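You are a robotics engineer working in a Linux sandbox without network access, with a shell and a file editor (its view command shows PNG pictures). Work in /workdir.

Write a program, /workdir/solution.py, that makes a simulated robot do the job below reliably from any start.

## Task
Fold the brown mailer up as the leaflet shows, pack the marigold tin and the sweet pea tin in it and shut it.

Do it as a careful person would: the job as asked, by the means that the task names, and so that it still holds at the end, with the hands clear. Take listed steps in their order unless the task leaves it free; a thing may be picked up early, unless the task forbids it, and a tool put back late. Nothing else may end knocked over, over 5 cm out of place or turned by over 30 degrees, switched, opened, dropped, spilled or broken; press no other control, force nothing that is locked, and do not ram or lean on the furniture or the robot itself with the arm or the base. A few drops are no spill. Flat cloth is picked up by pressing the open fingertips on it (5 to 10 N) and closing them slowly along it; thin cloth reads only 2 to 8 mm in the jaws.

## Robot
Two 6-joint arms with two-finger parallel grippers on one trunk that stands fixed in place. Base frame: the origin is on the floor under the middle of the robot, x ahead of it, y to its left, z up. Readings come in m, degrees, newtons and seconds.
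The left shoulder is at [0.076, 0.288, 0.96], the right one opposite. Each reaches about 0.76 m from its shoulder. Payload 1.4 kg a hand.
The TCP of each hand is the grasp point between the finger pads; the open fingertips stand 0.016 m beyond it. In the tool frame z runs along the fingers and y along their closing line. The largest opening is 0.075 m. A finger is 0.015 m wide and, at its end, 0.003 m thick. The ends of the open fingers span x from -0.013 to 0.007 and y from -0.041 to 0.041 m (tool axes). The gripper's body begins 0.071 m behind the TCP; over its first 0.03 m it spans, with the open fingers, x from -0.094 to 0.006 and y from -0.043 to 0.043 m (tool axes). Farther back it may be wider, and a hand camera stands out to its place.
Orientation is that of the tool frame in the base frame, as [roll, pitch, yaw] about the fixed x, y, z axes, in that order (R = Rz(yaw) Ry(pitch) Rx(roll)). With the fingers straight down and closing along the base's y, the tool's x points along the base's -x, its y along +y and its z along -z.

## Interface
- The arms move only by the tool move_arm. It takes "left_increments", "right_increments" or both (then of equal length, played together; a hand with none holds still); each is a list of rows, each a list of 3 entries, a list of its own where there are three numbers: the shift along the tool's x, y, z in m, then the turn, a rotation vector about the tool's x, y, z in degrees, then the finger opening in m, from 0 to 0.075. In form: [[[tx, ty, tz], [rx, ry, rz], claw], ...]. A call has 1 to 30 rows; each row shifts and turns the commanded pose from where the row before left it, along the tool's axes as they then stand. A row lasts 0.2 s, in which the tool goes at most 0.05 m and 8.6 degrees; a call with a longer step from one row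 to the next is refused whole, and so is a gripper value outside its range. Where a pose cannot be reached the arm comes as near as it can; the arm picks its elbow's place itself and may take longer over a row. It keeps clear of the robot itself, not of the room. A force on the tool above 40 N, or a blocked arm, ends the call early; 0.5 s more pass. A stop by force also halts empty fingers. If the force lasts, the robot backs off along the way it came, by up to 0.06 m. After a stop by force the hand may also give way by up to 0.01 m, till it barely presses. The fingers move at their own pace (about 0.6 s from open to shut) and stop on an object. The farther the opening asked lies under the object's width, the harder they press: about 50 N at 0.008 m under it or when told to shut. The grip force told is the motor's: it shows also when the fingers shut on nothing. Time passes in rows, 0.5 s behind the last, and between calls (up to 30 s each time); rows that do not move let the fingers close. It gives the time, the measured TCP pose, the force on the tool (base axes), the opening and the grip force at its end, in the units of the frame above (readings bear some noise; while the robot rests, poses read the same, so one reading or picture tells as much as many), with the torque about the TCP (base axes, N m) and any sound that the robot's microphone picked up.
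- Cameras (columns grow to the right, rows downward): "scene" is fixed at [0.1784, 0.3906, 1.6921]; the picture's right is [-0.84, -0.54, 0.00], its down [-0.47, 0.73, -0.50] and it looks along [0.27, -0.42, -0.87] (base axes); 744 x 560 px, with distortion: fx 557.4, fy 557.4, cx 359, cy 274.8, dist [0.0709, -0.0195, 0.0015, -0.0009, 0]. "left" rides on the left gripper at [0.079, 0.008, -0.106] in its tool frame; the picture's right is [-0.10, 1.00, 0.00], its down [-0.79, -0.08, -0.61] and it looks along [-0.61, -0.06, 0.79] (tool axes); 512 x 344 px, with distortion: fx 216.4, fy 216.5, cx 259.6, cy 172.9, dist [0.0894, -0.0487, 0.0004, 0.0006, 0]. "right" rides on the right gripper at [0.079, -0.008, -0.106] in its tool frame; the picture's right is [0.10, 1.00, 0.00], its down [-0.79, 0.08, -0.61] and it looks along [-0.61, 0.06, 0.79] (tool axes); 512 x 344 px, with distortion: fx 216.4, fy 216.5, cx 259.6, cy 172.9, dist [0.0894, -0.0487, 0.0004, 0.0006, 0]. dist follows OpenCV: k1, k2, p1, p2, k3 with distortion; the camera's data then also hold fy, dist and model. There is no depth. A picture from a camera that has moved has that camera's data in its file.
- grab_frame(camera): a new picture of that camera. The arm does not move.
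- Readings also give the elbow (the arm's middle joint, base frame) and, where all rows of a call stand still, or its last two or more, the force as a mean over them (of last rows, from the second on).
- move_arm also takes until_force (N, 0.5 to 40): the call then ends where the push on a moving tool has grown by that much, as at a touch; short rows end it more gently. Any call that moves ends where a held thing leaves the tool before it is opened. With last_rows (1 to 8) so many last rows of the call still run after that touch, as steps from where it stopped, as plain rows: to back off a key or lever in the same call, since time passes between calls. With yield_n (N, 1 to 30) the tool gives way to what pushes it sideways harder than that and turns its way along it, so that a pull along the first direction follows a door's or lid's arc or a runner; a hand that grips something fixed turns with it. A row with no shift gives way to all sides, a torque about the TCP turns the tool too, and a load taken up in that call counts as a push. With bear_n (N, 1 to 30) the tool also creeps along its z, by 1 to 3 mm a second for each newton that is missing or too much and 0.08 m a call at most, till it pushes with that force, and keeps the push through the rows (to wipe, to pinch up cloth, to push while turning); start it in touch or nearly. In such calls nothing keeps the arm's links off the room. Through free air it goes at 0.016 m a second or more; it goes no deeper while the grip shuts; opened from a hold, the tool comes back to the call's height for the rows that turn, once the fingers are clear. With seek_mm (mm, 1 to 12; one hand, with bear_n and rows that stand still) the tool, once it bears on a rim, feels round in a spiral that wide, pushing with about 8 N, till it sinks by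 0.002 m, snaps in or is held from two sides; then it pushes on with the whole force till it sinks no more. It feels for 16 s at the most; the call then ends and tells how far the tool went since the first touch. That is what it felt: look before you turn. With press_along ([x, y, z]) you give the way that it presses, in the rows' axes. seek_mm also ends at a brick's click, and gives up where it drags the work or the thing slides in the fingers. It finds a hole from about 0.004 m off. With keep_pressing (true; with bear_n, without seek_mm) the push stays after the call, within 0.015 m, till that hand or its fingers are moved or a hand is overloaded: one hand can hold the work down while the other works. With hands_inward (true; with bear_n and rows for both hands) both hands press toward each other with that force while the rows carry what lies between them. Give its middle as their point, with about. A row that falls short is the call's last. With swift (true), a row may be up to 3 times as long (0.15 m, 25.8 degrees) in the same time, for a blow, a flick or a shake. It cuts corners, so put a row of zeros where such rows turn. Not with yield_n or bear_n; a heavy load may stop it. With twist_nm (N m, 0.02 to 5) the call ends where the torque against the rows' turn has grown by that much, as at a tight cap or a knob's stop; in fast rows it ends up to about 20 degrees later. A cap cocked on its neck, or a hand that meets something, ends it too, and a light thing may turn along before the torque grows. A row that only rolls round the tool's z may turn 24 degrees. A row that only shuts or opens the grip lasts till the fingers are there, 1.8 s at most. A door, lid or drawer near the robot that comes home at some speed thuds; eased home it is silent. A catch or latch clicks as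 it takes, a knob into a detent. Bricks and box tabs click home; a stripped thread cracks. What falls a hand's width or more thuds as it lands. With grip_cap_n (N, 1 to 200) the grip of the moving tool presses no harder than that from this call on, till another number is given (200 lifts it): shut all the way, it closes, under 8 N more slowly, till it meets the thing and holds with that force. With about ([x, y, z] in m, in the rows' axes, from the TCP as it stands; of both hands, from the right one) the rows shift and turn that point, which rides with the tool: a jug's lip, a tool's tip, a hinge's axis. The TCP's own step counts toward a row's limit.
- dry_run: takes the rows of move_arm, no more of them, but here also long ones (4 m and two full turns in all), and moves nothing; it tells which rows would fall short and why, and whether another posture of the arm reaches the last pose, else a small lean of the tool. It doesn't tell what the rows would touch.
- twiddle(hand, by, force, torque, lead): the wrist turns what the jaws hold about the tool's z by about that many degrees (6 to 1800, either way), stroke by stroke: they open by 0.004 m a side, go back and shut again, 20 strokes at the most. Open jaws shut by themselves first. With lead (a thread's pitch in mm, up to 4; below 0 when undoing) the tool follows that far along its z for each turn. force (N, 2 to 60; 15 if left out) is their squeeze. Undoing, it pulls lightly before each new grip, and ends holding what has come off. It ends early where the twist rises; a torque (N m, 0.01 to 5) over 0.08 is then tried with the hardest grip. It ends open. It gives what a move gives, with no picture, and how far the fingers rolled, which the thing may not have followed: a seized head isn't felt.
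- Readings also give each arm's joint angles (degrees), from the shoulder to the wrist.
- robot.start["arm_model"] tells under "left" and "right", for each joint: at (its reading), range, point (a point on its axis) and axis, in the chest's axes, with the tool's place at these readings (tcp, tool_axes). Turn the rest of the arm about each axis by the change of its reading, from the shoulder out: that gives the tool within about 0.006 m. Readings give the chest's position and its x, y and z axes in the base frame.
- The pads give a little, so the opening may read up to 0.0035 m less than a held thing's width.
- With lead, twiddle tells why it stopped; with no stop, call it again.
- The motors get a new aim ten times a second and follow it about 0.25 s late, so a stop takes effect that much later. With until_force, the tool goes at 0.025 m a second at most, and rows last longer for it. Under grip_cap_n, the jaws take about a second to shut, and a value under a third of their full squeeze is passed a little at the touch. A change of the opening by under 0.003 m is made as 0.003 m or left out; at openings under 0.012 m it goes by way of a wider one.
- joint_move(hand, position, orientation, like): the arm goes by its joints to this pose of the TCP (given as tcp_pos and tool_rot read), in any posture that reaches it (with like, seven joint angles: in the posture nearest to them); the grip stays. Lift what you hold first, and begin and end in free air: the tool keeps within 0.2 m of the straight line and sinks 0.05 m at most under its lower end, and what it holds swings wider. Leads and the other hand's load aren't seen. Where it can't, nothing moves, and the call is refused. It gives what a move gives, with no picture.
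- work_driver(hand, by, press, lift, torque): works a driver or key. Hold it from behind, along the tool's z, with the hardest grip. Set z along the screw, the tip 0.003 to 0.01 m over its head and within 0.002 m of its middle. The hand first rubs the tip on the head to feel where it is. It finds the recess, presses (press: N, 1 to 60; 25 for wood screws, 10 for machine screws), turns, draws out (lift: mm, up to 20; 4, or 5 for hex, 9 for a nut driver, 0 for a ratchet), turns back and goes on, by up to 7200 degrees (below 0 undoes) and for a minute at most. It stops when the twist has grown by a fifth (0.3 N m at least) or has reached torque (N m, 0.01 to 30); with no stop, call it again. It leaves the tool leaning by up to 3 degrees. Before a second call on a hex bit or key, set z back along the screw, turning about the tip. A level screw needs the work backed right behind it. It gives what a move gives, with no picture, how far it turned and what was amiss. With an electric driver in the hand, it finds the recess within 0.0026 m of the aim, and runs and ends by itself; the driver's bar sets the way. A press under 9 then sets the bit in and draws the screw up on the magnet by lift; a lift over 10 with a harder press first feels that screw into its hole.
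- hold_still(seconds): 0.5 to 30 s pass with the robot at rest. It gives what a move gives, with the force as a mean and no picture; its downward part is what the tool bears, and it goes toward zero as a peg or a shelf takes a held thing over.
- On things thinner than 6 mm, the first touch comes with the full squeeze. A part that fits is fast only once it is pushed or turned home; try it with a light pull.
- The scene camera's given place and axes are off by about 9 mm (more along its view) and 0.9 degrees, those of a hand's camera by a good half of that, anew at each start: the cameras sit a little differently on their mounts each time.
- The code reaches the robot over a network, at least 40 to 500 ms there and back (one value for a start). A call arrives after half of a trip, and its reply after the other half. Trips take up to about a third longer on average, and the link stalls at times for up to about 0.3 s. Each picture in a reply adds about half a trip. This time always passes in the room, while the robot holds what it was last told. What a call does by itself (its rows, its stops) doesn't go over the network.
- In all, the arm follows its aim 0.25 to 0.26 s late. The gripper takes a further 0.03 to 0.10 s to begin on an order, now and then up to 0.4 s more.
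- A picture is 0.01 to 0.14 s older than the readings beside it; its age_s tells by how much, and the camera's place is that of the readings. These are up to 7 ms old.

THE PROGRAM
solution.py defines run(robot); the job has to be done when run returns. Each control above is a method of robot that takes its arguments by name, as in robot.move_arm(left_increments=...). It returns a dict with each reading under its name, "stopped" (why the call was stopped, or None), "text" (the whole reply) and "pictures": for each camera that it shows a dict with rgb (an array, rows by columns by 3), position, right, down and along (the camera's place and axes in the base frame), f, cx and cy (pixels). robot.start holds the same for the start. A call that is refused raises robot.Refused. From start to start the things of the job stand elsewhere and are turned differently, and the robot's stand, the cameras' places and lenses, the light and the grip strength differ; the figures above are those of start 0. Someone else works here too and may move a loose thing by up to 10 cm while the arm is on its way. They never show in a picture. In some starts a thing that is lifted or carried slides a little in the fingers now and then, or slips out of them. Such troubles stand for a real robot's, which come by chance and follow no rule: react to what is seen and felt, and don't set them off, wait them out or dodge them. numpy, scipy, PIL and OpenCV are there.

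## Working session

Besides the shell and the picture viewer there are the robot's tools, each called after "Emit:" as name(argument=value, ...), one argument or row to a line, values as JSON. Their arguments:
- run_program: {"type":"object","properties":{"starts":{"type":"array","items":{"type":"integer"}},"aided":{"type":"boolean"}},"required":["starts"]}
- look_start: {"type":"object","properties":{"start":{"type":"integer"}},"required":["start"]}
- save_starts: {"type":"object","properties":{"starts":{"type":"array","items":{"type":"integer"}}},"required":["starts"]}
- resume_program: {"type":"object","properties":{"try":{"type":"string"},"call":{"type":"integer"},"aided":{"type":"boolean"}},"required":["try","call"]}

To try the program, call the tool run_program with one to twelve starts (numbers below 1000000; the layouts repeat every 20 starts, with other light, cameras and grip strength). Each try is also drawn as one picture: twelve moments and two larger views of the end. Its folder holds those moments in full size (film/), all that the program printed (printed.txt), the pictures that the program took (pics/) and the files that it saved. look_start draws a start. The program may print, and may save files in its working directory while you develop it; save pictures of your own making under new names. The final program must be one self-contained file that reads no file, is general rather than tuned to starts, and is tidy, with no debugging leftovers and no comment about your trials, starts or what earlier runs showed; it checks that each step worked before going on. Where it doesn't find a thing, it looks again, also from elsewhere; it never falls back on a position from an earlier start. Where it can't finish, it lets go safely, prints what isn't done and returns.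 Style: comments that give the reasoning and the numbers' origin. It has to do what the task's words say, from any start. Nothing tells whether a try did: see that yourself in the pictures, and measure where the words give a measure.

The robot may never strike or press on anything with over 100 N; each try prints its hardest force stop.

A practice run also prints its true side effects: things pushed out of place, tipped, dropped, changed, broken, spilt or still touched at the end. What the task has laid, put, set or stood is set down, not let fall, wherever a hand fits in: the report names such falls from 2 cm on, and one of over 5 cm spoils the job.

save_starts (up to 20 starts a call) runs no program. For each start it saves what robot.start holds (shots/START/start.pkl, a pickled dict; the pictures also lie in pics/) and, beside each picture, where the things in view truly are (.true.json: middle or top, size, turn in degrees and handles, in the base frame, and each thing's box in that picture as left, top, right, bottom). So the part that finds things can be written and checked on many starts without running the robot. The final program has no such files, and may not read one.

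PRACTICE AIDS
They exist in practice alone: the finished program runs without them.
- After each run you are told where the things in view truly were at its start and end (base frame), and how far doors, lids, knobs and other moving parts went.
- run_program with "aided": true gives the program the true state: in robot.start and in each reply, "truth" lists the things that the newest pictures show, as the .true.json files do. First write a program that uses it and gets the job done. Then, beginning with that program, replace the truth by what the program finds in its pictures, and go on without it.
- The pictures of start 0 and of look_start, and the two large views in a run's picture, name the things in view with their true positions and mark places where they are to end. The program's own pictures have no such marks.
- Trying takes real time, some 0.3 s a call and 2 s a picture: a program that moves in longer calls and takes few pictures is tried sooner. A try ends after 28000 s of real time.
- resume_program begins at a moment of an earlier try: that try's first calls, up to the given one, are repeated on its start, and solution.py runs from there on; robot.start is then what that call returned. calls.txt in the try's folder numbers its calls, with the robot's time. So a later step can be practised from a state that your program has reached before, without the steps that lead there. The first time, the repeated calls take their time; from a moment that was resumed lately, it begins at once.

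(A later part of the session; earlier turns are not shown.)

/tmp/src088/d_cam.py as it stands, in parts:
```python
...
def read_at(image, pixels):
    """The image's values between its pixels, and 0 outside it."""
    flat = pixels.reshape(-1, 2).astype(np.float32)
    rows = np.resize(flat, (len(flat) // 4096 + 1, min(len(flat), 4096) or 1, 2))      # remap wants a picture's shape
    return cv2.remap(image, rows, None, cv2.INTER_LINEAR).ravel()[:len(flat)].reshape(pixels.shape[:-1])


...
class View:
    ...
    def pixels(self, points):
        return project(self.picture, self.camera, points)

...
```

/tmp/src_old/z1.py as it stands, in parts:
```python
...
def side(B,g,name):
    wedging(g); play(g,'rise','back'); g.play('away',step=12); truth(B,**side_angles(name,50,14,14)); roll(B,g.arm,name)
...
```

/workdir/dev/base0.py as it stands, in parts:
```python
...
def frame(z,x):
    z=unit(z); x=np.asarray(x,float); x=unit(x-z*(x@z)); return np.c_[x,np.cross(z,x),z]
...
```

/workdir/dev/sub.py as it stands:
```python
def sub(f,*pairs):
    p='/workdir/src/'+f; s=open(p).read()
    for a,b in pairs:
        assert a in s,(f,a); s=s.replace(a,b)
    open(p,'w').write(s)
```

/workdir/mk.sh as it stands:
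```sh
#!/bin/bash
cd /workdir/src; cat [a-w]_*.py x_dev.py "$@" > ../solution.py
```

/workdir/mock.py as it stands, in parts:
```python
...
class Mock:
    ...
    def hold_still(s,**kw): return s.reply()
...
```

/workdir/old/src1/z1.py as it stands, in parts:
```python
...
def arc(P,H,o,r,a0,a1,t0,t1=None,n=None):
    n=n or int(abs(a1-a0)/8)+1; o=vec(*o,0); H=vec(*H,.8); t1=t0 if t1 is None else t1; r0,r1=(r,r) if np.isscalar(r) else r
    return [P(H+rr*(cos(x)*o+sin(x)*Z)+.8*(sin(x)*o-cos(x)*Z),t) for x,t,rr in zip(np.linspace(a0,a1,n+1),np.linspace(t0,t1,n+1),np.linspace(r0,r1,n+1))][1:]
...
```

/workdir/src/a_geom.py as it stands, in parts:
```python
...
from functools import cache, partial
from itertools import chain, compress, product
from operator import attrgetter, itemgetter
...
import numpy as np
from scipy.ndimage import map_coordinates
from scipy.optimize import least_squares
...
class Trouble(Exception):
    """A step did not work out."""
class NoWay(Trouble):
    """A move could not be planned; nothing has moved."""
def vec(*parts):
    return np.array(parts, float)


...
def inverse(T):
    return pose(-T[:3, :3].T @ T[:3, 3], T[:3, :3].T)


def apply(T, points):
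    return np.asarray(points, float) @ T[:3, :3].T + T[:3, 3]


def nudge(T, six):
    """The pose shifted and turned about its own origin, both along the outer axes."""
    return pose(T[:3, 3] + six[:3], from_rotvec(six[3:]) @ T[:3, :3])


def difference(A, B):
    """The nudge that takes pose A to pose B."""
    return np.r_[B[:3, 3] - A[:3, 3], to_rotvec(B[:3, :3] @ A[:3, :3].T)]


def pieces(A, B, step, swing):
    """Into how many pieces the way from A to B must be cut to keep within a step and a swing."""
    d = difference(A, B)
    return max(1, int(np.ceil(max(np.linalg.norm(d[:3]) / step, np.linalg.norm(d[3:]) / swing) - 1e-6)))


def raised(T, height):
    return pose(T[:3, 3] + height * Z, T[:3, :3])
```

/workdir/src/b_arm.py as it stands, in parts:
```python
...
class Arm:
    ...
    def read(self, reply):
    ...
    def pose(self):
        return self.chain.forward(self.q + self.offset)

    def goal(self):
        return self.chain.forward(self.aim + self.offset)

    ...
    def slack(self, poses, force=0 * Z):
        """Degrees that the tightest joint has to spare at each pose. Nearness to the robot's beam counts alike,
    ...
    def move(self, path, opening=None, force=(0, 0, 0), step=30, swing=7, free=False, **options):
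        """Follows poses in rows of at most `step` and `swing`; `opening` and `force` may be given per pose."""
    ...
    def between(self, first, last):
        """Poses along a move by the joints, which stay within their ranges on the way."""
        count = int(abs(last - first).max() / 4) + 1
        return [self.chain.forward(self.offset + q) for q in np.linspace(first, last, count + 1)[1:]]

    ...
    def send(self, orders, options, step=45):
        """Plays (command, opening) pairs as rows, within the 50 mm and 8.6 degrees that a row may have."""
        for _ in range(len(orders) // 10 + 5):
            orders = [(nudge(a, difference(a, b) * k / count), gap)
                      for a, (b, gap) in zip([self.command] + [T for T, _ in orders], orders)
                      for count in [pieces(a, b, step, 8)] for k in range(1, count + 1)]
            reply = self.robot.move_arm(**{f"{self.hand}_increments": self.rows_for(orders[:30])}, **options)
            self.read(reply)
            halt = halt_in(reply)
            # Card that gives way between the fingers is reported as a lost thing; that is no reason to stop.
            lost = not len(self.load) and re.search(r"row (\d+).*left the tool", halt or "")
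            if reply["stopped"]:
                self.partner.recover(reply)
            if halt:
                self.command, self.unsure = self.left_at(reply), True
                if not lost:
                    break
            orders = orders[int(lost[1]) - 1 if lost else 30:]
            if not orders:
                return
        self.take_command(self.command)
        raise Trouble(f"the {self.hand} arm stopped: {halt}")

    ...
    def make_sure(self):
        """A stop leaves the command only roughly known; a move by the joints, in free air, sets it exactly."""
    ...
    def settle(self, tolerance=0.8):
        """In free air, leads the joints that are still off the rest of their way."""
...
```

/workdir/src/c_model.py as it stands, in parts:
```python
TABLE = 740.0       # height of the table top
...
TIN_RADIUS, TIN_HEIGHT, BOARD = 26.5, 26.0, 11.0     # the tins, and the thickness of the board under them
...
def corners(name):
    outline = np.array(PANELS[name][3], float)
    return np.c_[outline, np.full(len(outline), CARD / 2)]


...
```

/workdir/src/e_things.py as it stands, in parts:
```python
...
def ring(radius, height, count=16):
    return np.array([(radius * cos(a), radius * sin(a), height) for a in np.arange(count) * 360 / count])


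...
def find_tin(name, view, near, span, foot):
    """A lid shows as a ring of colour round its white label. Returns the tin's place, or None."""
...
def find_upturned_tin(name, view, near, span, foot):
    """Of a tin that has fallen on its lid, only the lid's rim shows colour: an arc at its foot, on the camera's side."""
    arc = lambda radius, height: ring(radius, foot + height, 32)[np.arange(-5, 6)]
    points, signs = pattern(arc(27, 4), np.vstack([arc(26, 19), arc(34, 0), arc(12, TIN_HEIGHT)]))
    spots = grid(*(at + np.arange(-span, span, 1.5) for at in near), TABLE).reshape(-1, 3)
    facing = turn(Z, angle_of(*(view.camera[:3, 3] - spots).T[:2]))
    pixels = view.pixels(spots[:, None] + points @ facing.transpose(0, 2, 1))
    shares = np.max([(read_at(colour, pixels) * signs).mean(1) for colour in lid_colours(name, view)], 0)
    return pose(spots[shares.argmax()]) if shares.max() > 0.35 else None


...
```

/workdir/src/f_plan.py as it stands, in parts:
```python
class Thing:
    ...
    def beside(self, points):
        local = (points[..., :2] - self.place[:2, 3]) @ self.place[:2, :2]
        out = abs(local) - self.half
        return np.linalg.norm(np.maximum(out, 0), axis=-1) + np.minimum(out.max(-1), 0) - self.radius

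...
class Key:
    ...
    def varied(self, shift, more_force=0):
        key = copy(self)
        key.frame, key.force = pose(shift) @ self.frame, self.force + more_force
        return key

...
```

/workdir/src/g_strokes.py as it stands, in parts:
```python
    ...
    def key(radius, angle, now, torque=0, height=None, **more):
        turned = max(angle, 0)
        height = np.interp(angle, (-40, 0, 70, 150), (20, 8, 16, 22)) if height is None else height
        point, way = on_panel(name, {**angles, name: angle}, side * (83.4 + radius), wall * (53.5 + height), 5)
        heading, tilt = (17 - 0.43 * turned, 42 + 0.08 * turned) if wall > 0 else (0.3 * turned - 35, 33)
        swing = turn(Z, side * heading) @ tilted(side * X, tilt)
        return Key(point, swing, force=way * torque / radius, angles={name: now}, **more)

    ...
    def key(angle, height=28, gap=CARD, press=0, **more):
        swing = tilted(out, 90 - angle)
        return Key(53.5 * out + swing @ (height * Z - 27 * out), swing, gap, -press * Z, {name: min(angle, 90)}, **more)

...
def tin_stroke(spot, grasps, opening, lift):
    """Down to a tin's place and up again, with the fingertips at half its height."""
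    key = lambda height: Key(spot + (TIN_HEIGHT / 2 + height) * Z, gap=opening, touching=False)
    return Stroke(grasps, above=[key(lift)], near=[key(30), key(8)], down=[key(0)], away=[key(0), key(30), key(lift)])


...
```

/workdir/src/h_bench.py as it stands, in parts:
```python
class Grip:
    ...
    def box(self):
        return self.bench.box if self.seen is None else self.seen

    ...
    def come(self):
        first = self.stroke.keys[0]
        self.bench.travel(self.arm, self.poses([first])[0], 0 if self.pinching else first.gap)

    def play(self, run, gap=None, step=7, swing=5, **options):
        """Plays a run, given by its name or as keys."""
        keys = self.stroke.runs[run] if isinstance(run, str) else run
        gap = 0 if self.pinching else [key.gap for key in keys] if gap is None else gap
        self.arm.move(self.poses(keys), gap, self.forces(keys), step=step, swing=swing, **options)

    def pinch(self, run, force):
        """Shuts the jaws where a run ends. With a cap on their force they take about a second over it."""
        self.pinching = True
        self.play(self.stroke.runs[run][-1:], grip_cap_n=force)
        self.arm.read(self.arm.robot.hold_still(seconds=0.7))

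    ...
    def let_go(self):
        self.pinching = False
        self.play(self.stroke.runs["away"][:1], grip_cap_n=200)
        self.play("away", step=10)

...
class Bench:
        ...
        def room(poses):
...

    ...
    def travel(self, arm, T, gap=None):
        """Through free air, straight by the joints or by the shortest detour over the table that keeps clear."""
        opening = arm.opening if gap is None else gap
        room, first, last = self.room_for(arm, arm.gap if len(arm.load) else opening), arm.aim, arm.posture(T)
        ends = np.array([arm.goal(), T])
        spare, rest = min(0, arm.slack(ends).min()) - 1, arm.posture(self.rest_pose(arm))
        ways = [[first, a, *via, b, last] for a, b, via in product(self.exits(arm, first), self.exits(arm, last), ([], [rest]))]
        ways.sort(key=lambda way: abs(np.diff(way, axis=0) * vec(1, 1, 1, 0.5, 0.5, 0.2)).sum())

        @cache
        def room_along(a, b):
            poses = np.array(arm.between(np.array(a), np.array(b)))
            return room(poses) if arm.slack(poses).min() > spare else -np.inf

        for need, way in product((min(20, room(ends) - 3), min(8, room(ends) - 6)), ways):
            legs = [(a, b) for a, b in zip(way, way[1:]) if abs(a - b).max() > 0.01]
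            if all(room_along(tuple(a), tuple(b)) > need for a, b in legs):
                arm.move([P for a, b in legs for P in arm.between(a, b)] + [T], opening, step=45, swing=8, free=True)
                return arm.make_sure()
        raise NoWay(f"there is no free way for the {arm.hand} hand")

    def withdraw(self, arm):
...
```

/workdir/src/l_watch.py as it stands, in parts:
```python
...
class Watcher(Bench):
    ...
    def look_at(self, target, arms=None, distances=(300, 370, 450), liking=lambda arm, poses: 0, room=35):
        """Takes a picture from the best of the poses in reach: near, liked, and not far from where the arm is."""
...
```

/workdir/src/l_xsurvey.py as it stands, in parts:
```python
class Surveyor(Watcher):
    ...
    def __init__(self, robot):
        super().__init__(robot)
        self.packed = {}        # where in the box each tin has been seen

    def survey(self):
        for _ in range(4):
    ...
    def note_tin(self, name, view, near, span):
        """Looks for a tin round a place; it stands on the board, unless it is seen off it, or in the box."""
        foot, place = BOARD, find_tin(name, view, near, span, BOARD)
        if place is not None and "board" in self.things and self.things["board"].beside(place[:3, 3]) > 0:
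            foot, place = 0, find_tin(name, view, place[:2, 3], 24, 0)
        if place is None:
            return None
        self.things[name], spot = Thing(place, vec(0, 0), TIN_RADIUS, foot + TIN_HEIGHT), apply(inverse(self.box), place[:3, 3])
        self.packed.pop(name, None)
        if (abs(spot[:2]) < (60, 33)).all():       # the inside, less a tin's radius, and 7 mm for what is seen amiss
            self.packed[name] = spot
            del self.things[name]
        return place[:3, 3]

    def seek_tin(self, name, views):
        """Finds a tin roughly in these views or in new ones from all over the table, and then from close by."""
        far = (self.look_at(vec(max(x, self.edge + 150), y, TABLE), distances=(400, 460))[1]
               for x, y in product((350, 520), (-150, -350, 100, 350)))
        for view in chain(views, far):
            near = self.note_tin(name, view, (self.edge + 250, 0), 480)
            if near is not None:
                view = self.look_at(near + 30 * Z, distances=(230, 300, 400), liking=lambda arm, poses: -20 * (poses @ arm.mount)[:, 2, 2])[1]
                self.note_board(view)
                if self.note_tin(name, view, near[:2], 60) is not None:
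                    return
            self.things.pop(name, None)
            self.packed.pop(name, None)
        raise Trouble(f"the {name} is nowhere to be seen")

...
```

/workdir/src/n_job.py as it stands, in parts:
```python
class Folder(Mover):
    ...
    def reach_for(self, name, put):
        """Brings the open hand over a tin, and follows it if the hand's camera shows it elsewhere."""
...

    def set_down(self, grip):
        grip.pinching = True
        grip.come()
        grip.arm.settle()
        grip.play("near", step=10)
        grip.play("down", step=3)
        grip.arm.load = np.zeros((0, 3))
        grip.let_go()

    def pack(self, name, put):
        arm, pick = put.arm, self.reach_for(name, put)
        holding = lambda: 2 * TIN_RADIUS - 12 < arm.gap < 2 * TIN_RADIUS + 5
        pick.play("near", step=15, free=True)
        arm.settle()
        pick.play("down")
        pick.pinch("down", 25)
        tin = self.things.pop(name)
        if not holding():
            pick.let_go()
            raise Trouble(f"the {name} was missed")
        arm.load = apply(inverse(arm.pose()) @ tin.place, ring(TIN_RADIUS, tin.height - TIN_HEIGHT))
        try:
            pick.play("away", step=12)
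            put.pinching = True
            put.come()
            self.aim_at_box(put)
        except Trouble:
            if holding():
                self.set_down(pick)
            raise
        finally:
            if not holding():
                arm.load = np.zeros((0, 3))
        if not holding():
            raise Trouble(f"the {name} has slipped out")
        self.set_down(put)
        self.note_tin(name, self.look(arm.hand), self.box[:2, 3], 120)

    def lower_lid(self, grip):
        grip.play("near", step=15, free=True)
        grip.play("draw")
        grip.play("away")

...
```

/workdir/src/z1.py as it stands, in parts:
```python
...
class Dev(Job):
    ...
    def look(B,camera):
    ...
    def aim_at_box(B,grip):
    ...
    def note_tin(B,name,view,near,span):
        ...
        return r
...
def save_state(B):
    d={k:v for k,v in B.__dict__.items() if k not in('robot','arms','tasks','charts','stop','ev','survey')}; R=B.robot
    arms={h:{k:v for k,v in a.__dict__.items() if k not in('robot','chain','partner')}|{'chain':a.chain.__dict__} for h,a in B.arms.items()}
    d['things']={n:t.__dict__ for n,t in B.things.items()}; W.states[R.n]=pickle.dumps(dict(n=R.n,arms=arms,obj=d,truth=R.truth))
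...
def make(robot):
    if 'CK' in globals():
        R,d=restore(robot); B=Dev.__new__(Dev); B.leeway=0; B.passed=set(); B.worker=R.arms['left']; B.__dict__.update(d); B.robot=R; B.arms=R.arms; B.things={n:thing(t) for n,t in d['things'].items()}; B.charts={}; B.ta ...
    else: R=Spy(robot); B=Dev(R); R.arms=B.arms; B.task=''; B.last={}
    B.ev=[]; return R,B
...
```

```bash
cd /workdir; python3 - <<'E'
exec(open('/workdir/dev/sub.py').read())
sub('e_things.py',('''    """Of a tin that has fallen on its lid, only the lid's rim shows colour: an arc at its foot, on the camera's side."""''',
'''    """A tin that has fallen on its lid is bare metal, but for an arc of colour at its foot, on the camera's side."""'''),
('np.vstack([arc(26, 19), arc(34, 0), arc(12, TIN_HEIGHT)])','np.vstack([arc(26, 19), arc(34, 0)])'),
('np.arange(-span, span, 1.5)','np.arange(-span, span, max(1, span / 180))'),
('''    return pose(spots[shares.argmax()]) if shares.max() > 0.35 else None''',
'''    shares *= (abs(read_at(view.warmth, view.pixels(spots[:, None] + ring(18, foot + TIN_HEIGHT, 8)))) < 0.2).mean(1)
    return pose(spots[shares.argmax()]) if shares.max() > 0.45 else None'''))
sub('l_xsurvey.py',
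('''        self.packed = {}        # where in the box each tin has been seen
''','''        self.packed = {}        # where in the box each tin has been seen
        self.dropped = {}       # where a tin has slipped out of the hand
'''),
('''        foot, place = BOARD, find_tin(name, view, near, span, BOARD)
        if place is not None and "board" in self.things and self.things["board"].beside(place[:3, 3]) > 0:
            foot, place = 0, find_tin(name, view, place[:2, 3], 24, 0)
        if place is None:
            return None
''','''        for find in [find_tin] + [find_upturned_tin] * (name in self.dropped):
            foot, place = BOARD, find(name, view, near, span, BOARD)
            if place is not None and "board" in self.things and self.things["board"].beside(place[:3, 3]) > 0:
                foot, place = 0, find(name, view, place[:2, 3], 24, 0)
            if place is not None:
                break
        else:
            return None
'''),
('''        """Finds a tin roughly in these views or in new ones from all over the table, and then from close by."""
        far = (self.look_at(vec(max(x, self.edge + 150), y, TABLE), distances=(400, 460))[1]
               for x, y in product((350, 520), (-150, -350, 100, 350)))
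''','''        """Finds a tin roughly in these views or in new ones from all over the table, and then from close by:
        from straight above, but at a slant if it has fallen and may be upside down."""
        fallen = [self.dropped[name]] * 2 if name in self.dropped else []
        liking = lambda arm, poses: (20 if fallen else -20) * (poses @ arm.mount)[:, 2, 2]
        far = (self.look_at(vec(max(x, self.edge + 150), y, TABLE), distances=(400, 460))[1]
               for x, y in [*fallen, *product((350, 520), (-150, -350, 100, 350))])
'''),
('distances=(230, 300, 400), liking=lambda arm, poses: -20 * (poses @ arm.mount)[:, 2, 2])[1]','distances=(230, 300, 400), liking=liking)[1]'))
sub('a_geom.py',('''def raised(T, height):''','''def way_between(A, B, step, swing):
    count = pieces(A, B, step, swing)
    return [nudge(A, difference(A, B) * k / count) for k in range(1, count + 1)]


def raised(T, height):'''),('compress, product','compress, product, takewhile'),('import map_coordinates','import map_coordinates, minimum_filter1d'))
sub('b_arm.py',('''            orders = [(nudge(a, difference(a, b) * k / count), gap)
                      for a, (b, gap) in zip([self.command] + [T for T, _ in orders], orders)
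                      for count in [pieces(a, b, step, 8)] for k in range(1, count + 1)]
''','''            orders = [(T, gap) for a, (b, gap) in zip([self.command] + [T for T, _ in orders], orders)
                      for T in way_between(a, b, step, 8)]
'''))
sub('h_bench.py',
('''                arm.move([P for a, b in legs for P in arm.between(a, b)] + [T], opening, step=45, swing=8, free=True)
                return arm.make_sure()
        raise NoWay(f"there is no free way for the {arm.hand} hand")
''','''                path = [P for a, b in legs for P in arm.between(a, b)] + [T]
                path, step = (self.lowered(arm, path, room), 18) if len(arm.load) else (path, 45)
                arm.move(path, opening, step=step, swing=8, free=True)
                return arm.make_sure()
        raise NoWay(f"there is no free way for the {arm.hand} hand")

    def lowered(self, arm, path, room):
        """A load's path, let down to 2 cm over the table where that is free: should the load slip, it won't fall far."""
        def drop(T):
            if (abs(apply(inverse(self.box), T[:3, 3])[:2]) < corners("floor")[2, :2]).all():
                return 0
            free = lambda drop: arm.slack(raised(T, -drop)[None])[0] > 0 and room(raised(T, -drop)[None]) > 10
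            return max(takewhile(free, np.arange(0, apply(T, arm.load)[:, 2].min() - TABLE - 20, 4)), default=0)

        path = [T for a, b in zip([arm.goal(), *path], path) for T in way_between(a, b, 12, 8)]
        return [*map(raised, path, -minimum_filter1d(np.array([drop(T) for T in path], float), 3)), path[-1]]
'''))
s=open('src/n_job.py').read(); a=s.index('    def set_down'); b=s.index('    def lower_lid')
s=s[:a]+'''    def set_down(self, grip):
        grip.play("near", step=10)
        grip.arm.settle()
        grip.play("down", step=3)
        grip.arm.load = np.zeros((0, 3))
        grip.let_go()

    def holds_tin(self, arm):
        """Jaws that a tin has left take a second to show it."""
        arm.read(self.robot.hold_still(seconds=1))
        return 2 * TIN_RADIUS - 12 < arm.gap < 2 * TIN_RADIUS + 5

    def pack(self, name, put):
        arm, pick = put.arm, self.reach_for(name, put)
        pick.play("near", step=15, free=True)
        arm.settle()
        pick.play("down")
        pick.pinch("down", 25)
        tin = self.things.pop(name)
        if not self.holds_tin(arm):
            pick.let_go()
            raise Trouble(f"the {name} was missed")
        arm.load = apply(inverse(arm.pose()) @ tin.place, ring(TIN_RADIUS, tin.height - TIN_HEIGHT))
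        try:
            pick.play([pick.stroke.runs["down"][-1].varied(15 * Z)])
            put.pinching = True
            put.come()
            self.aim_at_box(put)
            self.set_down(put)
        except Trouble:
            if len(arm.load) and self.holds_tin(arm):
                pick.come()
                self.set_down(pick)
            elif len(arm.load):
                arm.load, self.dropped[name] = np.zeros((0, 3)), arm.pose()[:2, 3]
            raise
        self.packed[name] = put.stroke.keys[0].frame[:3, 3]     # as felt, unless the picture tells otherwise
        self.note_tin(name, self.look(arm.hand), self.box[:2, 3], 120)

'''+s[b:]
s=s.replace('''        grip.play("down", step=3)
        grip.arm.load = np.zeros((0, 3))
        grip.let_go()
''','''        grip.play("down", step=3)
        if not self.holds_tin(grip.arm):
            raise Trouble("the tin has slipped out")
        grip.arm.load = np.zeros((0, 3))
        grip.let_go()
''')
open('src/n_job.py','w').write(s)
sub('g_strokes.py',('near=[key(30), key(8)], down=[key(0)]','near=[key(30), key(12)], down=[key(0)]'))
sub('z1.py',('B.leeway=0; B.passed=set();','B.leeway=0; B.passed=set(); B.dropped={};'))
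E
cat mockall.sh; ls dev; sed -n 1,60p dev/mock.py | cut -c1-220
```

```text
#!/bin/bash
# usage: mockall.sh solfile starts...
S=$1; shift; export OMP_NUM_THREADS=1 OPENBLAS_NUM_THREADS=1 SOL=$S
printf '%s\n' "$@" | xargs -P2 -I{} sh -c 'python3 /workdir/dev/mockbot.py {} 2>&1 | tr "\n" " " | cut -c1-330; echo' > /tmp/mockall.txt 2>&1
base0.py
cam.py
drags.py
e1.py
e2.py
e3.py
e3r.py
e4r.py
e5r.py
e6r.py
evalins.py
flat0.py
kin.py
mockbot.py
mockck.py
mv.py
pre.py
prises.py
sheet.py
slides.py
st.py
sub.py
vis.pysed: can't read dev/mock.py: No such file or directory
```

```bash
cd /workdir; nproc; ./mk.sh z1.py; cp solution.py /tmp/solA.py; python3 -m pyflakes solution.py 2>/dev/null | head; time ./mockall.sh /tmp/solA.py 1 19; cat /tmp/mockall.txt
```

```text
2
CRASH PicklingError("Can't pickle <class '<run_path>.Arm'>: import of module '<run_path>' failed") [('finish', 'self.attempt(task, later)'), ('attempt', "B.task=task.name; R=B.robot; save_state(B); say('%d %s'%(R.n,short(task.name)))"), ('save_state', "d['things']={n:t.__dict__ for n,t in B.things.items()}; W.states[R.n]=pickle.

CRASH PicklingError("Can't pickle <class '<run_path>.Arm'>: import of module '<run_path>' failed") [('finish', 'self.attempt(task, later)'), ('attempt', "B.task=task.name; R=B.robot; save_state(B); say('%d %s'%(R.n,short(task.name)))"), ('save_state', "d['things']={n:t.__dict__ for n,t in B.things.items()}; W.states[R.n]=pickle.

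real	0m13.482s
user	0m24.232s
sys	0m1.220s
```

```bash
cd /workdir; sed -i "s/not in('robot','arms','tasks','charts','stop','ev','survey')/not in('robot','arms','tasks','charts','stop','ev','survey','worker')/" src/z1.py; ./mk.sh z1.py; cp solution.py /tmp/solA.py; time ./mockall.sh /tmp/solA.py 1 19; cat /tmp/mockall.txt
```

```text
DONE 579 calls, cpu 168 again: {} help 0  mock 19 sim 1475 s, 551 calls, 28 pics, cpu 170 s 

DONE 604 calls, cpu 215 again: {} help 0  mock 1 sim 1577 s, 576 calls, 28 pics, cpu 217 s 

real	3m37.483s
user	6m13.052s
sys	0m10.837s
```

Emit:
run_program(
  starts=[60,61,62,63,68,69,71,72,74,75,78,79],
  aided=true,
)

```text
start 60: the program ran to its end; ended at 332 s after 106 calls; force stops 0; side effects: none; picture: runs/089_start60/film.png
truly, at the start (base frame, m): brown mailer middle [0.374, 0.116, 0.741], turned -60.0 degrees; marigold tin middle [0.531, -0.302, 0.764], turned 38.0 degrees; brown mailer inside top [0.378, 0.118, 0.742], turned -60.0 degrees; sweet pea tin middle [0.469, -0.234, 0.764], turned 47.0 degrees; brown mailer front wall middle [0.306, 0.077, 0.741], turned to 0.0 degrees (shut 90.0, open 0.0); brown mailer left front ear middle [0.254, 0.17, 0.741], turned to -0.0 degrees (shut 90.0, open 0.0); brown mailer right front ear middle [0.36, -0.015, 0.741], turned to -0.0 degrees (shut 90.0, open 0.0); brown mailer left outer wall middle [0.319, 0.213, 0.741], turned to -0.0 degrees (shut 90.0, open 0.0); brown mailer left wall top middle [0.304, 0.238, 0.741], turned to 0.0 degrees (shut 90.0, open 0.0); brown mailer right outer wall middle [0.43, 0.019, 0.741], turned to -0.0 degrees (shut 90.0, open 0.0); brown mailer left inner wall middle [0.291, 0.262, 0.741], turned to 0.0 degrees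 (shut 90.0, open 0.0); brown mailer back wall middle [0.443, 0.156, 0.741], turned to -0.0 degrees (shut 90.0, open 0.0); brown mailer right wall top middle [0.444, -0.006, 0.741], turned to 0.0 degrees (shut 90.0, open 0.0); brown mailer left back ear middle [0.389, 0.247, 0.741], turned to 0.0 degrees (shut 90.0, open 0.0); brown mailer right inner wall middle [0.458, -0.03, 0.741], turned to 0.0 degrees (shut 90.0, open 0.0); brown mailer right back ear middle [0.495, 0.062, 0.741], turned to 0.0 degrees (shut 90.0, open 0.0)
truly, at the end (base frame, m): brown mailer middle [0.374, 0.116, 0.741], turned -60.0 degrees; marigold tin middle [0.531, -0.302, 0.764], turned 38.0 degrees; brown mailer inside top [0.378, 0.118, 0.742], turned -60.0 degrees; sweet pea tin middle [0.469, -0.234, 0.764], turned 47.0 degrees; brown mailer left inner wall middle [0.291, 0.262, 0.741], turned to 0.0 degrees (shut 90.0, open 0.0); brown mailer left wall top middle [0.304, 0.238, 0.741], turned to 0.0 degrees (shut 90.0, open 0.0); brown mailer left back ear middle [0.389, 0.247, 0.741], turned to 0.0 degrees (shut 90.0, open 0.0); brown mailer left lid wing middle [0.465, 0.279, 0.741], turned to 0.0 degrees (shut 90.0, open 0.0); brown mailer left outer wall middle [0.319, 0.213, 0.741], turned to -0.0 degrees (shut 90.0, open 0.0); seed tin board middle [0.5, -0.268, 0.745], turned 42.0 degrees; brown mailer left front ear middle [0.254, 0.17, 0.741], turned to -0.0 degrees (shut 90.0, open 0.0)
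truly, parts that move: brown mailer front wall turns from 90 (shut) to 0 (open) degrees: 0 at the start, 0 to 0 on the way, 0 at the end; brown mailer left front ear turns from 90 (shut) to 0 (open) degrees: -0 at the start, -0 to -0 on the way, -0 at the end; brown mailer right front ear turns from 90 (shut) to 0 (open) degrees: -0 at the start, -0 to -0 on the way, -0 at the end; brown mailer left outer wall turns from 90 (shut) to 0 (open) degrees: -0 at the start, -0 to -0 on the way, -0 at the end; brown mailer left wall top turns from 90 (shut) to 0 (open) degrees: 0 at the start, 0 to 0 on the way, 0 at the end; brown mailer right outer wall turns from 90 (shut) to 0 (open) degrees: -0 at the start, -0 to -0 on the way, -0 at the end; brown mailer left inner wall turns from 90 (shut) to 0 (open) degrees: 0 at the start, 0 to 0 on the way, 0 at the end; brown mailer back wall turns from 90 (shut) to 0 (open) degrees: -0 at the start, -0 to -0 on the way, -0 at the end
STOP the things on the table could not be made out 106 calls, cpu 14 again: {} help 0

start 61: the program ran to its end; ended at 247 s after 74 calls; force stops 0; side effects: none; picture: runs/089_start61/film.png
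truly, at the start (base frame, m): brown mailer middle [0.205, 0.174, 0.741], turned -76.0 degrees; marigold tin middle [0.243, -0.078, 0.764], turned -97.0 degrees; brown mailer inside top [0.209, 0.175, 0.742], turned -76.0 degrees; sweet pea tin middle [0.335, -0.082, 0.764], turned -88.0 degrees; brown mailer right inner wall middle [0.245, 0.011, 0.741], turned to -0.0 degrees (shut 90.0, open 0.0); brown mailer right wall top middle [0.239, 0.038, 0.741], turned to -0.0 degrees (shut 90.0, open 0.0); seed tin board middle [0.289, -0.08, 0.745], turned -92.0 degrees; brown mailer right outer wall middle [0.232, 0.065, 0.741], turned to -0.0 degrees (shut 90.0, open 0.0); brown mailer right back ear middle [0.306, 0.089, 0.741], turned to 0.0 degrees (shut 90.0, open 0.0); brown mailer right front ear middle [0.155, 0.052, 0.741], turned to -0.0 degrees (shut 90.0, open 0.0); brown mailer right lid wing middle [0.383, 0.118, 0.741], turned to 0.0 degrees (shut 90.0, open 0.0); brown mailer left back ear middle [0.255, 0.296, 0.741], turned to 0.0 degrees (shut 90.0, open 0.0); brown mailer back wall middle [0.282, 0.193, 0.741], turned to -0.0 degrees (shut 90.0, open 0.0); brown mailer left lid wing middle [0.337, 0.306, 0.741], turned to 0.0 degrees (shut 90.0, open 0.0); brown mailer lid middle [0.358, 0.212, 0.741], turned to -0.0 degrees (shut 90.0, open 0.0); brown mailer front wall middle [0.128, 0.155, 0.741], turned to 0.0 degrees (shut 90.0, open 0.0)
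truly, at the end (base frame, m): brown mailer middle [0.205, 0.174, 0.741], turned -76.0 degrees; marigold tin middle [0.243, -0.078, 0.764], turned -97.0 degrees; brown mailer inside top [0.209, 0.175, 0.742], turned -76.0 degrees; sweet pea tin middle [0.335, -0.082, 0.764], turned -88.0 degrees; brown mailer left lid wing middle [0.337, 0.306, 0.741], turned to 0.0 degrees (shut 90.0, open 0.0); brown mailer left inner wall middle [0.165, 0.338, 0.741], turned to 0.0 degrees (shut 90.0, open 0.0); brown mailer left back ear middle [0.255, 0.296, 0.741], turned to 0.0 degrees (shut 90.0, open 0.0); brown mailer left wall top middle [0.172, 0.31, 0.741], turned to 0.0 degrees (shut 90.0, open 0.0); brown mailer left outer wall middle [0.178, 0.283, 0.741], turned to -0.0 degrees (shut 90.0, open 0.0); brown mailer lid middle [0.358, 0.212, 0.741], turned to -0.0 degrees (shut 90.0, open 0.0); brown mailer tuck flap middle [0.431, 0.23, 0.741], turned to -0.0 degrees (shut 90.0, open 0.0); brown mailer back wall middle [0.282, 0.193, 0.741], turned to -0.0 degrees (shut 90.0, open 0.0); yellow t-shirt middle [0.61, -0.306, 0.768], its own corners (two of the hem, then the upper outer ends) [[0.547, -0.288, 0.742], [0.576, -0.375, 0.742], [0.606, -0.402, 0.741], [0.566, -0.224, 0.741]], the middle of its top edge [0.71, -0.327, 0.742], 20% lying open
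truly, parts that move: brown mailer right inner wall turns from 90 (shut) to 0 (open) degrees: -0 at the start, -0 to -0 on the way, -0 at the end; brown mailer right wall top turns from 90 (shut) to 0 (open) degrees: -0 at the start, -0 to -0 on the way, -0 at the end; brown mailer right outer wall turns from 90 (shut) to 0 (open) degrees: -0 at the start, -0 to -0 on the way, -0 at the end; brown mailer right back ear turns from 90 (shut) to 0 (open) degrees: 0 at the start, 0 to 0 on the way, 0 at the end; brown mailer right front ear turns from 90 (shut) to 0 (open) degrees: -0 at the start, -0 to -0 on the way, -0 at the end; brown mailer right lid wing turns from 90 (shut) to 0 (open) degrees: 0 at the start, 0 to 0 on the way, 0 at the end; brown mailer left back ear turns from 90 (shut) to 0 (open) degrees: 0 at the start, 0 to 0 on the way, 0 at the end; brown mailer back wall turns from 90 (shut) to 0 (open) degrees: -0 at the start, -0 to -0 on the way, -0 at the end
STOP the things on the table could not be made out 74 calls, cpu 39 again: {} help 0

start 62: the program ran to its end; ended at 2353 s after 901 calls; force stops 0; side effects: none; picture: runs/089_start62/film.png
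truly, at the start (base frame, m): brown mailer middle [0.29, 0.258, 0.741], turned -86.0 degrees; marigold tin middle [0.412, -0.043, 0.764], turned 90.0 degrees; brown mailer inside top [0.294, 0.259, 0.742], turned -86.0 degrees; sweet pea tin middle [0.32, -0.05, 0.764], turned 99.0 degrees; brown mailer left back ear middle [0.36, 0.371, 0.741], turned to 0.0 degrees (shut 90.0, open 0.0); brown mailer left outer wall middle [0.282, 0.37, 0.741], turned to -0.0 degrees (shut 90.0, open 0.0); brown mailer left wall top middle [0.28, 0.398, 0.741], turned to 0.0 degrees (shut 90.0, open 0.0); brown mailer left inner wall middle [0.278, 0.426, 0.741], turned to 0.0 degrees (shut 90.0, open 0.0); brown mailer left lid wing middle [0.442, 0.367, 0.741], turned to 0.0 degrees (shut 90.0, open 0.0); brown mailer back wall middle [0.369, 0.264, 0.741], turned to -0.0 degrees (shut 90.0, open 0.0); brown mailer lid middle [0.447, 0.27, 0.741], turned to -0.0 degrees (shut 90.0, open 0.0); brown mailer left front ear middle [0.204, 0.359, 0.741], turned to -0.0 degrees (shut 90.0, open 0.0); brown mailer front wall middle [0.211, 0.253, 0.741], turned to 0.0 degrees (shut 90.0, open 0.0); brown mailer tuck flap middle [0.522, 0.275, 0.741], turned to -0.0 degrees (shut 90.0, open 0.0); brown mailer right back ear middle [0.375, 0.158, 0.741], turned to 0.0 degrees (shut 90.0, open 0.0); brown mailer right lid wing middle [0.456, 0.174, 0.741], turned to 0.0 degrees (shut 90.0, open 0.0)
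truly, at the end (base frame, m): brown mailer middle [0.563, -0.01, 0.784], turned 136.0 degrees; marigold tin middle [0.429, -0.064, 0.764], turned 50.0 degrees; brown mailer inside top [0.561, -0.012, 0.781], turned 136.0 degrees; sweet pea tin middle [0.32, -0.05, 0.764], turned 99.0 degrees; brown mailer tuck flap middle [0.434, -0.145, 0.814], turned to 49.0 degrees (shut 90.0, open 0.0)
truly, parts that move: brown mailer left back ear turns from 90 (shut) to 0 (open) degrees: 0 at the start, -76.3 to 165.1 on the way, 89.5 at the end; brown mailer left outer wall turns from 90 (shut) to 0 (open) degrees: -0 at the start, -0.1 to 90.5 on the way, 89.5 at the end; brown mailer left wall top turns from 90 (shut) to 0 (open) degrees: 0 at the start, -0.2 to 102.8 on the way, 88.1 at the end; brown mailer left inner wall turns from 90 (shut) to 0 (open) degrees: 0 at the start, -0.3 to 104.8 on the way, 91.6 at the end; brown mailer left lid wing turns from 90 (shut) to 0 (open) degrees: 0 at the start, 0 to 172 on the way, 97.5 at the end; brown mailer back wall turns from 90 (shut) to 0 (open) degrees: -0 at the start, -0 to 163.9 on the way, 89.3 at the end; brown mailer lid turns from 90 (shut) to 0 (open) degrees: -0 at the start, -50.5 to 12.6 on the way, -23.2 at the end; brown mailer left front ear turns from 90 (shut) to 0 (open) degrees: -0 at the start, -73.1 to 167.4 on the way, 89.5 at the end
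STOP the pictures do not show how the box stands 901 calls, cpu 342 again: {'sbw': 2} help 0

start 63: the program ran to its end; ended at 3116 s after 1160 calls; force stops 1, the hardest at 40 N; side effects: none; picture: runs/089_start63/film.png
truly, at the start (base frame, m): brown mailer middle [0.391, 0.16, 0.741], turned -121.0 degrees; marigold tin middle [0.411, -0.24, 0.764], turned -61.0 degrees; brown mailer inside top [0.394, 0.158, 0.742], turned -121.0 degrees; sweet pea tin middle [0.488, -0.19, 0.764], turned -53.0 degrees; brown mailer front wall middle [0.323, 0.201, 0.741], turned to 0.0 degrees (shut 90.0, open 0.0); brown mailer right front ear middle [0.269, 0.109, 0.741], turned to -0.0 degrees (shut 90.0, open 0.0); brown mailer right outer wall middle [0.333, 0.064, 0.741], turned to -0.0 degrees (shut 90.0, open 0.0); brown mailer right wall top middle [0.318, 0.04, 0.741], turned to 0.0 degrees (shut 90.0, open 0.0); brown mailer right inner wall middle [0.304, 0.016, 0.741], turned to 0.0 degrees (shut 90.0, open 0.0); brown mailer left front ear middle [0.379, 0.292, 0.741], turned to -0.0 degrees (shut 90.0, open 0.0); brown mailer right back ear middle [0.402, 0.029, 0.741], turned to 0.0 degrees (shut 90.0, open 0.0); brown mailer back wall middle [0.459, 0.119, 0.741], turned to -0.0 degrees (shut 90.0, open 0.0); brown mailer left outer wall middle [0.448, 0.256, 0.741], turned to -0.0 degrees (shut 90.0, open 0.0); brown mailer left wall top middle [0.463, 0.28, 0.741], turned to 0.0 degrees (shut 90.0, open 0.0); brown mailer left back ear middle [0.512, 0.211, 0.741], turned to 0.0 degrees (shut 90.0, open 0.0); brown mailer left inner wall middle [0.477, 0.304, 0.741], turned to 0.0 degrees (shut 90.0, open 0.0)
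truly, at the end (base frame, m): brown mailer middle [0.374, 0.058, 0.741], turned 180.0 degrees; marigold tin middle [0.409, 0.06, 0.755], turned 45.0 degrees; sweet pea tin middle [0.332, 0.057, 0.755], turned 173.0 degrees; seed tin board middle [0.449, -0.215, 0.745], turned -57.0 degrees
truly, parts that move: brown mailer front wall turns from 90 (shut) to 0 (open) degrees: 0 at the start, 0 to 159.7 on the way, 90.6 at the end; brown mailer right front ear turns from 90 (shut) to 0 (open) degrees: -0 at the start, -61.7 to 160.2 on the way, 89.5 at the end; brown mailer right outer wall turns from 90 (shut) to 0 (open) degrees: -0 at the start, -0.1 to 90.5 on the way, 89.5 at the end; brown mailer right wall top turns from 90 (shut) to 0 (open) degrees: 0 at the start, 0 to 99.6 on the way, 87.9 at the end; brown mailer right inner wall turns from 90 (shut) to 0 (open) degrees: 0 at the start, -0.5 to 96.3 on the way, 92 at the end; brown mailer left front ear turns from 90 (shut) to 0 (open) degrees: -0 at the start, -61.7 to 161.7 on the way, 87.4 at the end; brown mailer right back ear turns from 90 (shut) to 0 (open) degrees: 0 at the start, -72 to 158.9 on the way, 89.5 at the end; brown mailer back wall turns from 90 (shut) to 0 (open) degrees: -0 at the start, -0.1 to 162.3 on the way, 90.4 at the end
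STOP 8 attempts to lower the lid have failed 1160 calls, cpu 372 again: {'prif': 2, 'rfw': 2, 'plsh': 2, 'll': 8} help 0

start 68: the program ran to its end; ended at 2604 s after 1013 calls; force stops 1, the hardest at 40 N; side effects: none; picture: runs/089_start68/film.png
truly, at the start (base frame, m): brown mailer middle [0.313, 0.146, 0.741], turned -103.0 degrees; marigold tin middle [0.413, -0.23, 0.764], turned -54.0 degrees; brown mailer inside top [0.316, 0.146, 0.742], turned -103.0 degrees; sweet pea tin middle [0.484, -0.171, 0.764], turned -46.0 degrees; brown mailer back wall middle [0.39, 0.129, 0.741], turned to -0.0 degrees (shut 90.0, open 0.0); brown mailer front wall middle [0.235, 0.164, 0.741], turned to 0.0 degrees (shut 90.0, open 0.0); brown mailer right outer wall middle [0.288, 0.037, 0.741], turned to -0.0 degrees (shut 90.0, open 0.0); brown mailer right back ear middle [0.365, 0.025, 0.741], turned to 0.0 degrees (shut 90.0, open 0.0); brown mailer right front ear middle [0.213, 0.06, 0.741], turned to -0.0 degrees (shut 90.0, open 0.0); brown mailer right wall top middle [0.282, 0.01, 0.741], turned to 0.0 degrees (shut 90.0, open 0.0); brown mailer left outer wall middle [0.337, 0.256, 0.741], turned to -0.0 degrees (shut 90.0, open 0.0); brown mailer left back ear middle [0.412, 0.233, 0.741], turned to 0.0 degrees (shut 90.0, open 0.0); brown mailer left front ear middle [0.26, 0.268, 0.741], turned to -0.0 degrees (shut 90.0, open 0.0); brown mailer right inner wall middle [0.275, -0.018, 0.741], turned to 0.0 degrees (shut 90.0, open 0.0); brown mailer lid middle [0.467, 0.112, 0.741], turned to -0.0 degrees (shut 90.0, open 0.0); brown mailer left wall top middle [0.344, 0.283, 0.741], turned to 0.0 degrees (shut 90.0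, open 0.0)
truly, at the end (base frame, m): brown mailer middle [0.324, 0.016, 0.741], turned 147.0 degrees; seed tin board middle [0.449, -0.2, 0.745], turned -50.0 degrees
truly, parts that move: brown mailer back wall turns from 90 (shut) to 0 (open) degrees: -0 at the start, -0.1 to 163.6 on the way, 90.8 at the end; brown mailer front wall turns from 90 (shut) to 0 (open) degrees: 0 at the start, 0 to 162.6 on the way, 89.7 at the end; brown mailer right outer wall turns from 90 (shut) to 0 (open) degrees: -0 at the start, -0 to 90.5 on the way, 89.5 at the end; brown mailer right back ear turns from 90 (shut) to 0 (open) degrees: 0 at the start, -75.1 to 158 on the way, 89.5 at the end; brown mailer right front ear turns from 90 (shut) to 0 (open) degrees: -0 at the start, -71.4 to 158.8 on the way, 89.5 at the end; brown mailer right wall top turns from 90 (shut) to 0 (open) degrees: 0 at the start, 0 to 103.1 on the way, 88.4 at the end; brown mailer left outer wall turns from 90 (shut) to 0 (open) degrees: -0 at the start, -0.1 to 90.5 on the way, 89.5 at the end; brown mailer left back ear turns from 90 (shut) to 0 (open) degrees: 0 at the start, -75.1 to 172 on the way, 89.5 at the end
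DONE 1013 calls, cpu 330 again: {'plif': 2, 'prif': 2} help 0

start 69: the program ran to its end; ended at 2640 s after 1013 calls; force stops 0; side effects: none; picture: runs/089_start69/film.png
truly, at the start (base frame, m): brown mailer middle [0.31, 0.165, 0.741], turned -95.0 degrees; marigold tin middle [0.437, -0.232, 0.764], turned 49.0 degrees; brown mailer inside top [0.314, 0.165, 0.742], turned -95.0 degrees; sweet pea tin middle [0.363, -0.178, 0.764], turned 58.0 degrees; brown mailer front wall middle [0.231, 0.171, 0.741], turned to 0.0 degrees (shut 90.0, open 0.0); brown mailer back wall middle [0.39, 0.159, 0.741], turned to -0.0 degrees (shut 90.0, open 0.0); brown mailer left outer wall middle [0.319, 0.277, 0.741], turned to -0.0 degrees (shut 90.0, open 0.0); brown mailer left front ear middle [0.241, 0.278, 0.741], turned to -0.0 degrees (shut 90.0, open 0.0); brown mailer right outer wall middle [0.301, 0.053, 0.741], turned to -0.0 degrees (shut 90.0, open 0.0); brown mailer right front ear middle [0.224, 0.065, 0.741], turned to -0.0 degrees (shut 90.0, open 0.0); brown mailer left wall top middle [0.322, 0.305, 0.741], turned to 0.0 degrees (shut 90.0, open 0.0); brown mailer left back ear middle [0.397, 0.265, 0.741], turned to 0.0 degrees (shut 90.0, open 0.0); brown mailer right wall top middle [0.299, 0.025, 0.741], turned to 0.0 degrees (shut 90.0, open 0.0); brown mailer right back ear middle [0.379, 0.052, 0.741], turned to 0.0 degrees (shut 90.0, open 0.0); brown mailer left inner wall middle [0.324, 0.333, 0.741], turned to 0.0 degrees (shut 90.0, open 0.0); brown mailer right inner wall middle [0.297, -0.003, 0.741], turned to 0.0 degrees (shut 90.0, open 0.0)
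truly, at the end (base frame, m): seed tin board middle [0.4, -0.205, 0.745], turned 53.0 degrees; brown mailer left wall top middle [0.335, 0.148, 0.793], turned to 88.0 degrees (shut 90.0, open 0.0); brown mailer left outer wall middle [0.335, 0.15, 0.767], turned to 89.5 degrees (shut 90.0, open 0.0); brown mailer left lid wing middle [0.336, 0.14, 0.772], turned to 96.0 degrees (shut 90.0, open 0.0)
truly, parts that move: brown mailer front wall turns from 90 (shut) to 0 (open) degrees: 0 at the start, 0 to 162.4 on the way, 89.1 at the end; brown mailer back wall turns from 90 (shut) to 0 (open) degrees: -0 at the start, -0.3 to 162 on the way, 91.3 at the end; brown mailer left outer wall turns from 90 (shut) to 0 (open) degrees: -0 at the start, -0.1 to 91.7 on the way, 89.5 at the end; brown mailer left front ear turns from 90 (shut) to 0 (open) degrees: -0 at the start, -71.6 to 161.9 on the way, 89.5 at the end; brown mailer right outer wall turns from 90 (shut) to 0 (open) degrees: -0 at the start, -0.1 to 90.5 on the way, 89.5 at the end; brown mailer right front ear turns from 90 (shut) to 0 (open) degrees: -0 at the start, -71.6 to 158.5 on the way, 89.5 at the end; brown mailer left wall top turns from 90 (shut) to 0 (open) degrees: 0 at the start, 0 to 103 on the way, 88 at the end; brown mailer left back ear turns from 90 (shut) to 0 (open) degrees: 0 at the start, -71.4 to 171.8 on the way, 89.5 at the end
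DONE 1013 calls, cpu 362 again: {'pff': 2, 'rfw': 3, 'sbw': 2} help 0

start 71: the program ran to its end; ended at 2592 s after 977 calls; force stops 0; side effects: none; picture: runs/089_start71/film.png
truly, at the start (base frame, m): brown mailer middle [0.338, 0.143, 0.741], turned -93.0 degrees; marigold tin middle [0.408, -0.251, 0.764], turned -54.0 degrees; brown mailer inside top [0.342, 0.143, 0.742], turned -93.0 degrees; sweet pea tin middle [0.478, -0.191, 0.764], turned -45.0 degrees; brown mailer front wall middle [0.259, 0.147, 0.741], turned to 0.0 degrees (shut 90.0, open 0.0); brown mailer right outer wall middle [0.333, 0.031, 0.741], turned to -0.0 degrees (shut 90.0, open 0.0); brown mailer right front ear middle [0.255, 0.04, 0.741], turned to -0.0 degrees (shut 90.0, open 0.0); brown mailer back wall middle [0.417, 0.139, 0.741], turned to -0.0 degrees (shut 90.0, open 0.0); brown mailer right wall top middle [0.331, 0.003, 0.741], turned to 0.0 degrees (shut 90.0, open 0.0); brown mailer left outer wall middle [0.343, 0.255, 0.741], turned to -0.0 degrees (shut 90.0, open 0.0); brown mailer right back ear middle [0.411, 0.033, 0.741], turned to 0.0 degrees (shut 90.0, open 0.0); brown mailer left front ear middle [0.265, 0.253, 0.741], turned to -0.0 degrees (shut 90.0, open 0.0); brown mailer right inner wall middle [0.33, -0.025, 0.741], turned to 0.0 degrees (shut 90.0, open 0.0); brown mailer left wall top middle [0.345, 0.283, 0.741], turned to 0.0 degrees (shut 90.0, open 0.0); brown mailer left back ear middle [0.421, 0.246, 0.741], turned to 0.0 degrees (shut 90.0, open 0.0); brown mailer lid middle [0.496, 0.135, 0.741], turned to -0.0 degrees (shut 90.0, open 0.0)
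truly, at the end (base frame, m): seed tin board middle [0.443, -0.221, 0.745], turned -49.0 degrees
truly, parts that move: brown mailer front wall turns from 90 (shut) to 0 (open) degrees: 0 at the start, 0 to 161.2 on the way, 89.7 at the end; brown mailer right outer wall turns from 90 (shut) to 0 (open) degrees: -0 at the start, -0.1 to 90.5 on the way, 89.5 at the end; brown mailer right front ear turns from 90 (shut) to 0 (open) degrees: -0 at the start, -66.2 to 155.7 on the way, 89.5 at the end; brown mailer back wall turns from 90 (shut) to 0 (open) degrees: -0 at the start, -0 to 163.7 on the way, 90.8 at the end; brown mailer right wall top turns from 90 (shut) to 0 (open) degrees: 0 at the start, 0 to 102.7 on the way, 89 at the end; brown mailer left outer wall turns from 90 (shut) to 0 (open) degrees: -0 at the start, -0.1 to 90.5 on the way, 89.5 at the end; brown mailer right back ear turns from 90 (shut) to 0 (open) degrees: 0 at the start, -76.5 to 157.2 on the way, 89.5 at the end; brown mailer left front ear turns from 90 (shut) to 0 (open) degrees: -0 at the start, -66.2 to 166 on the way, 89.5 at the end
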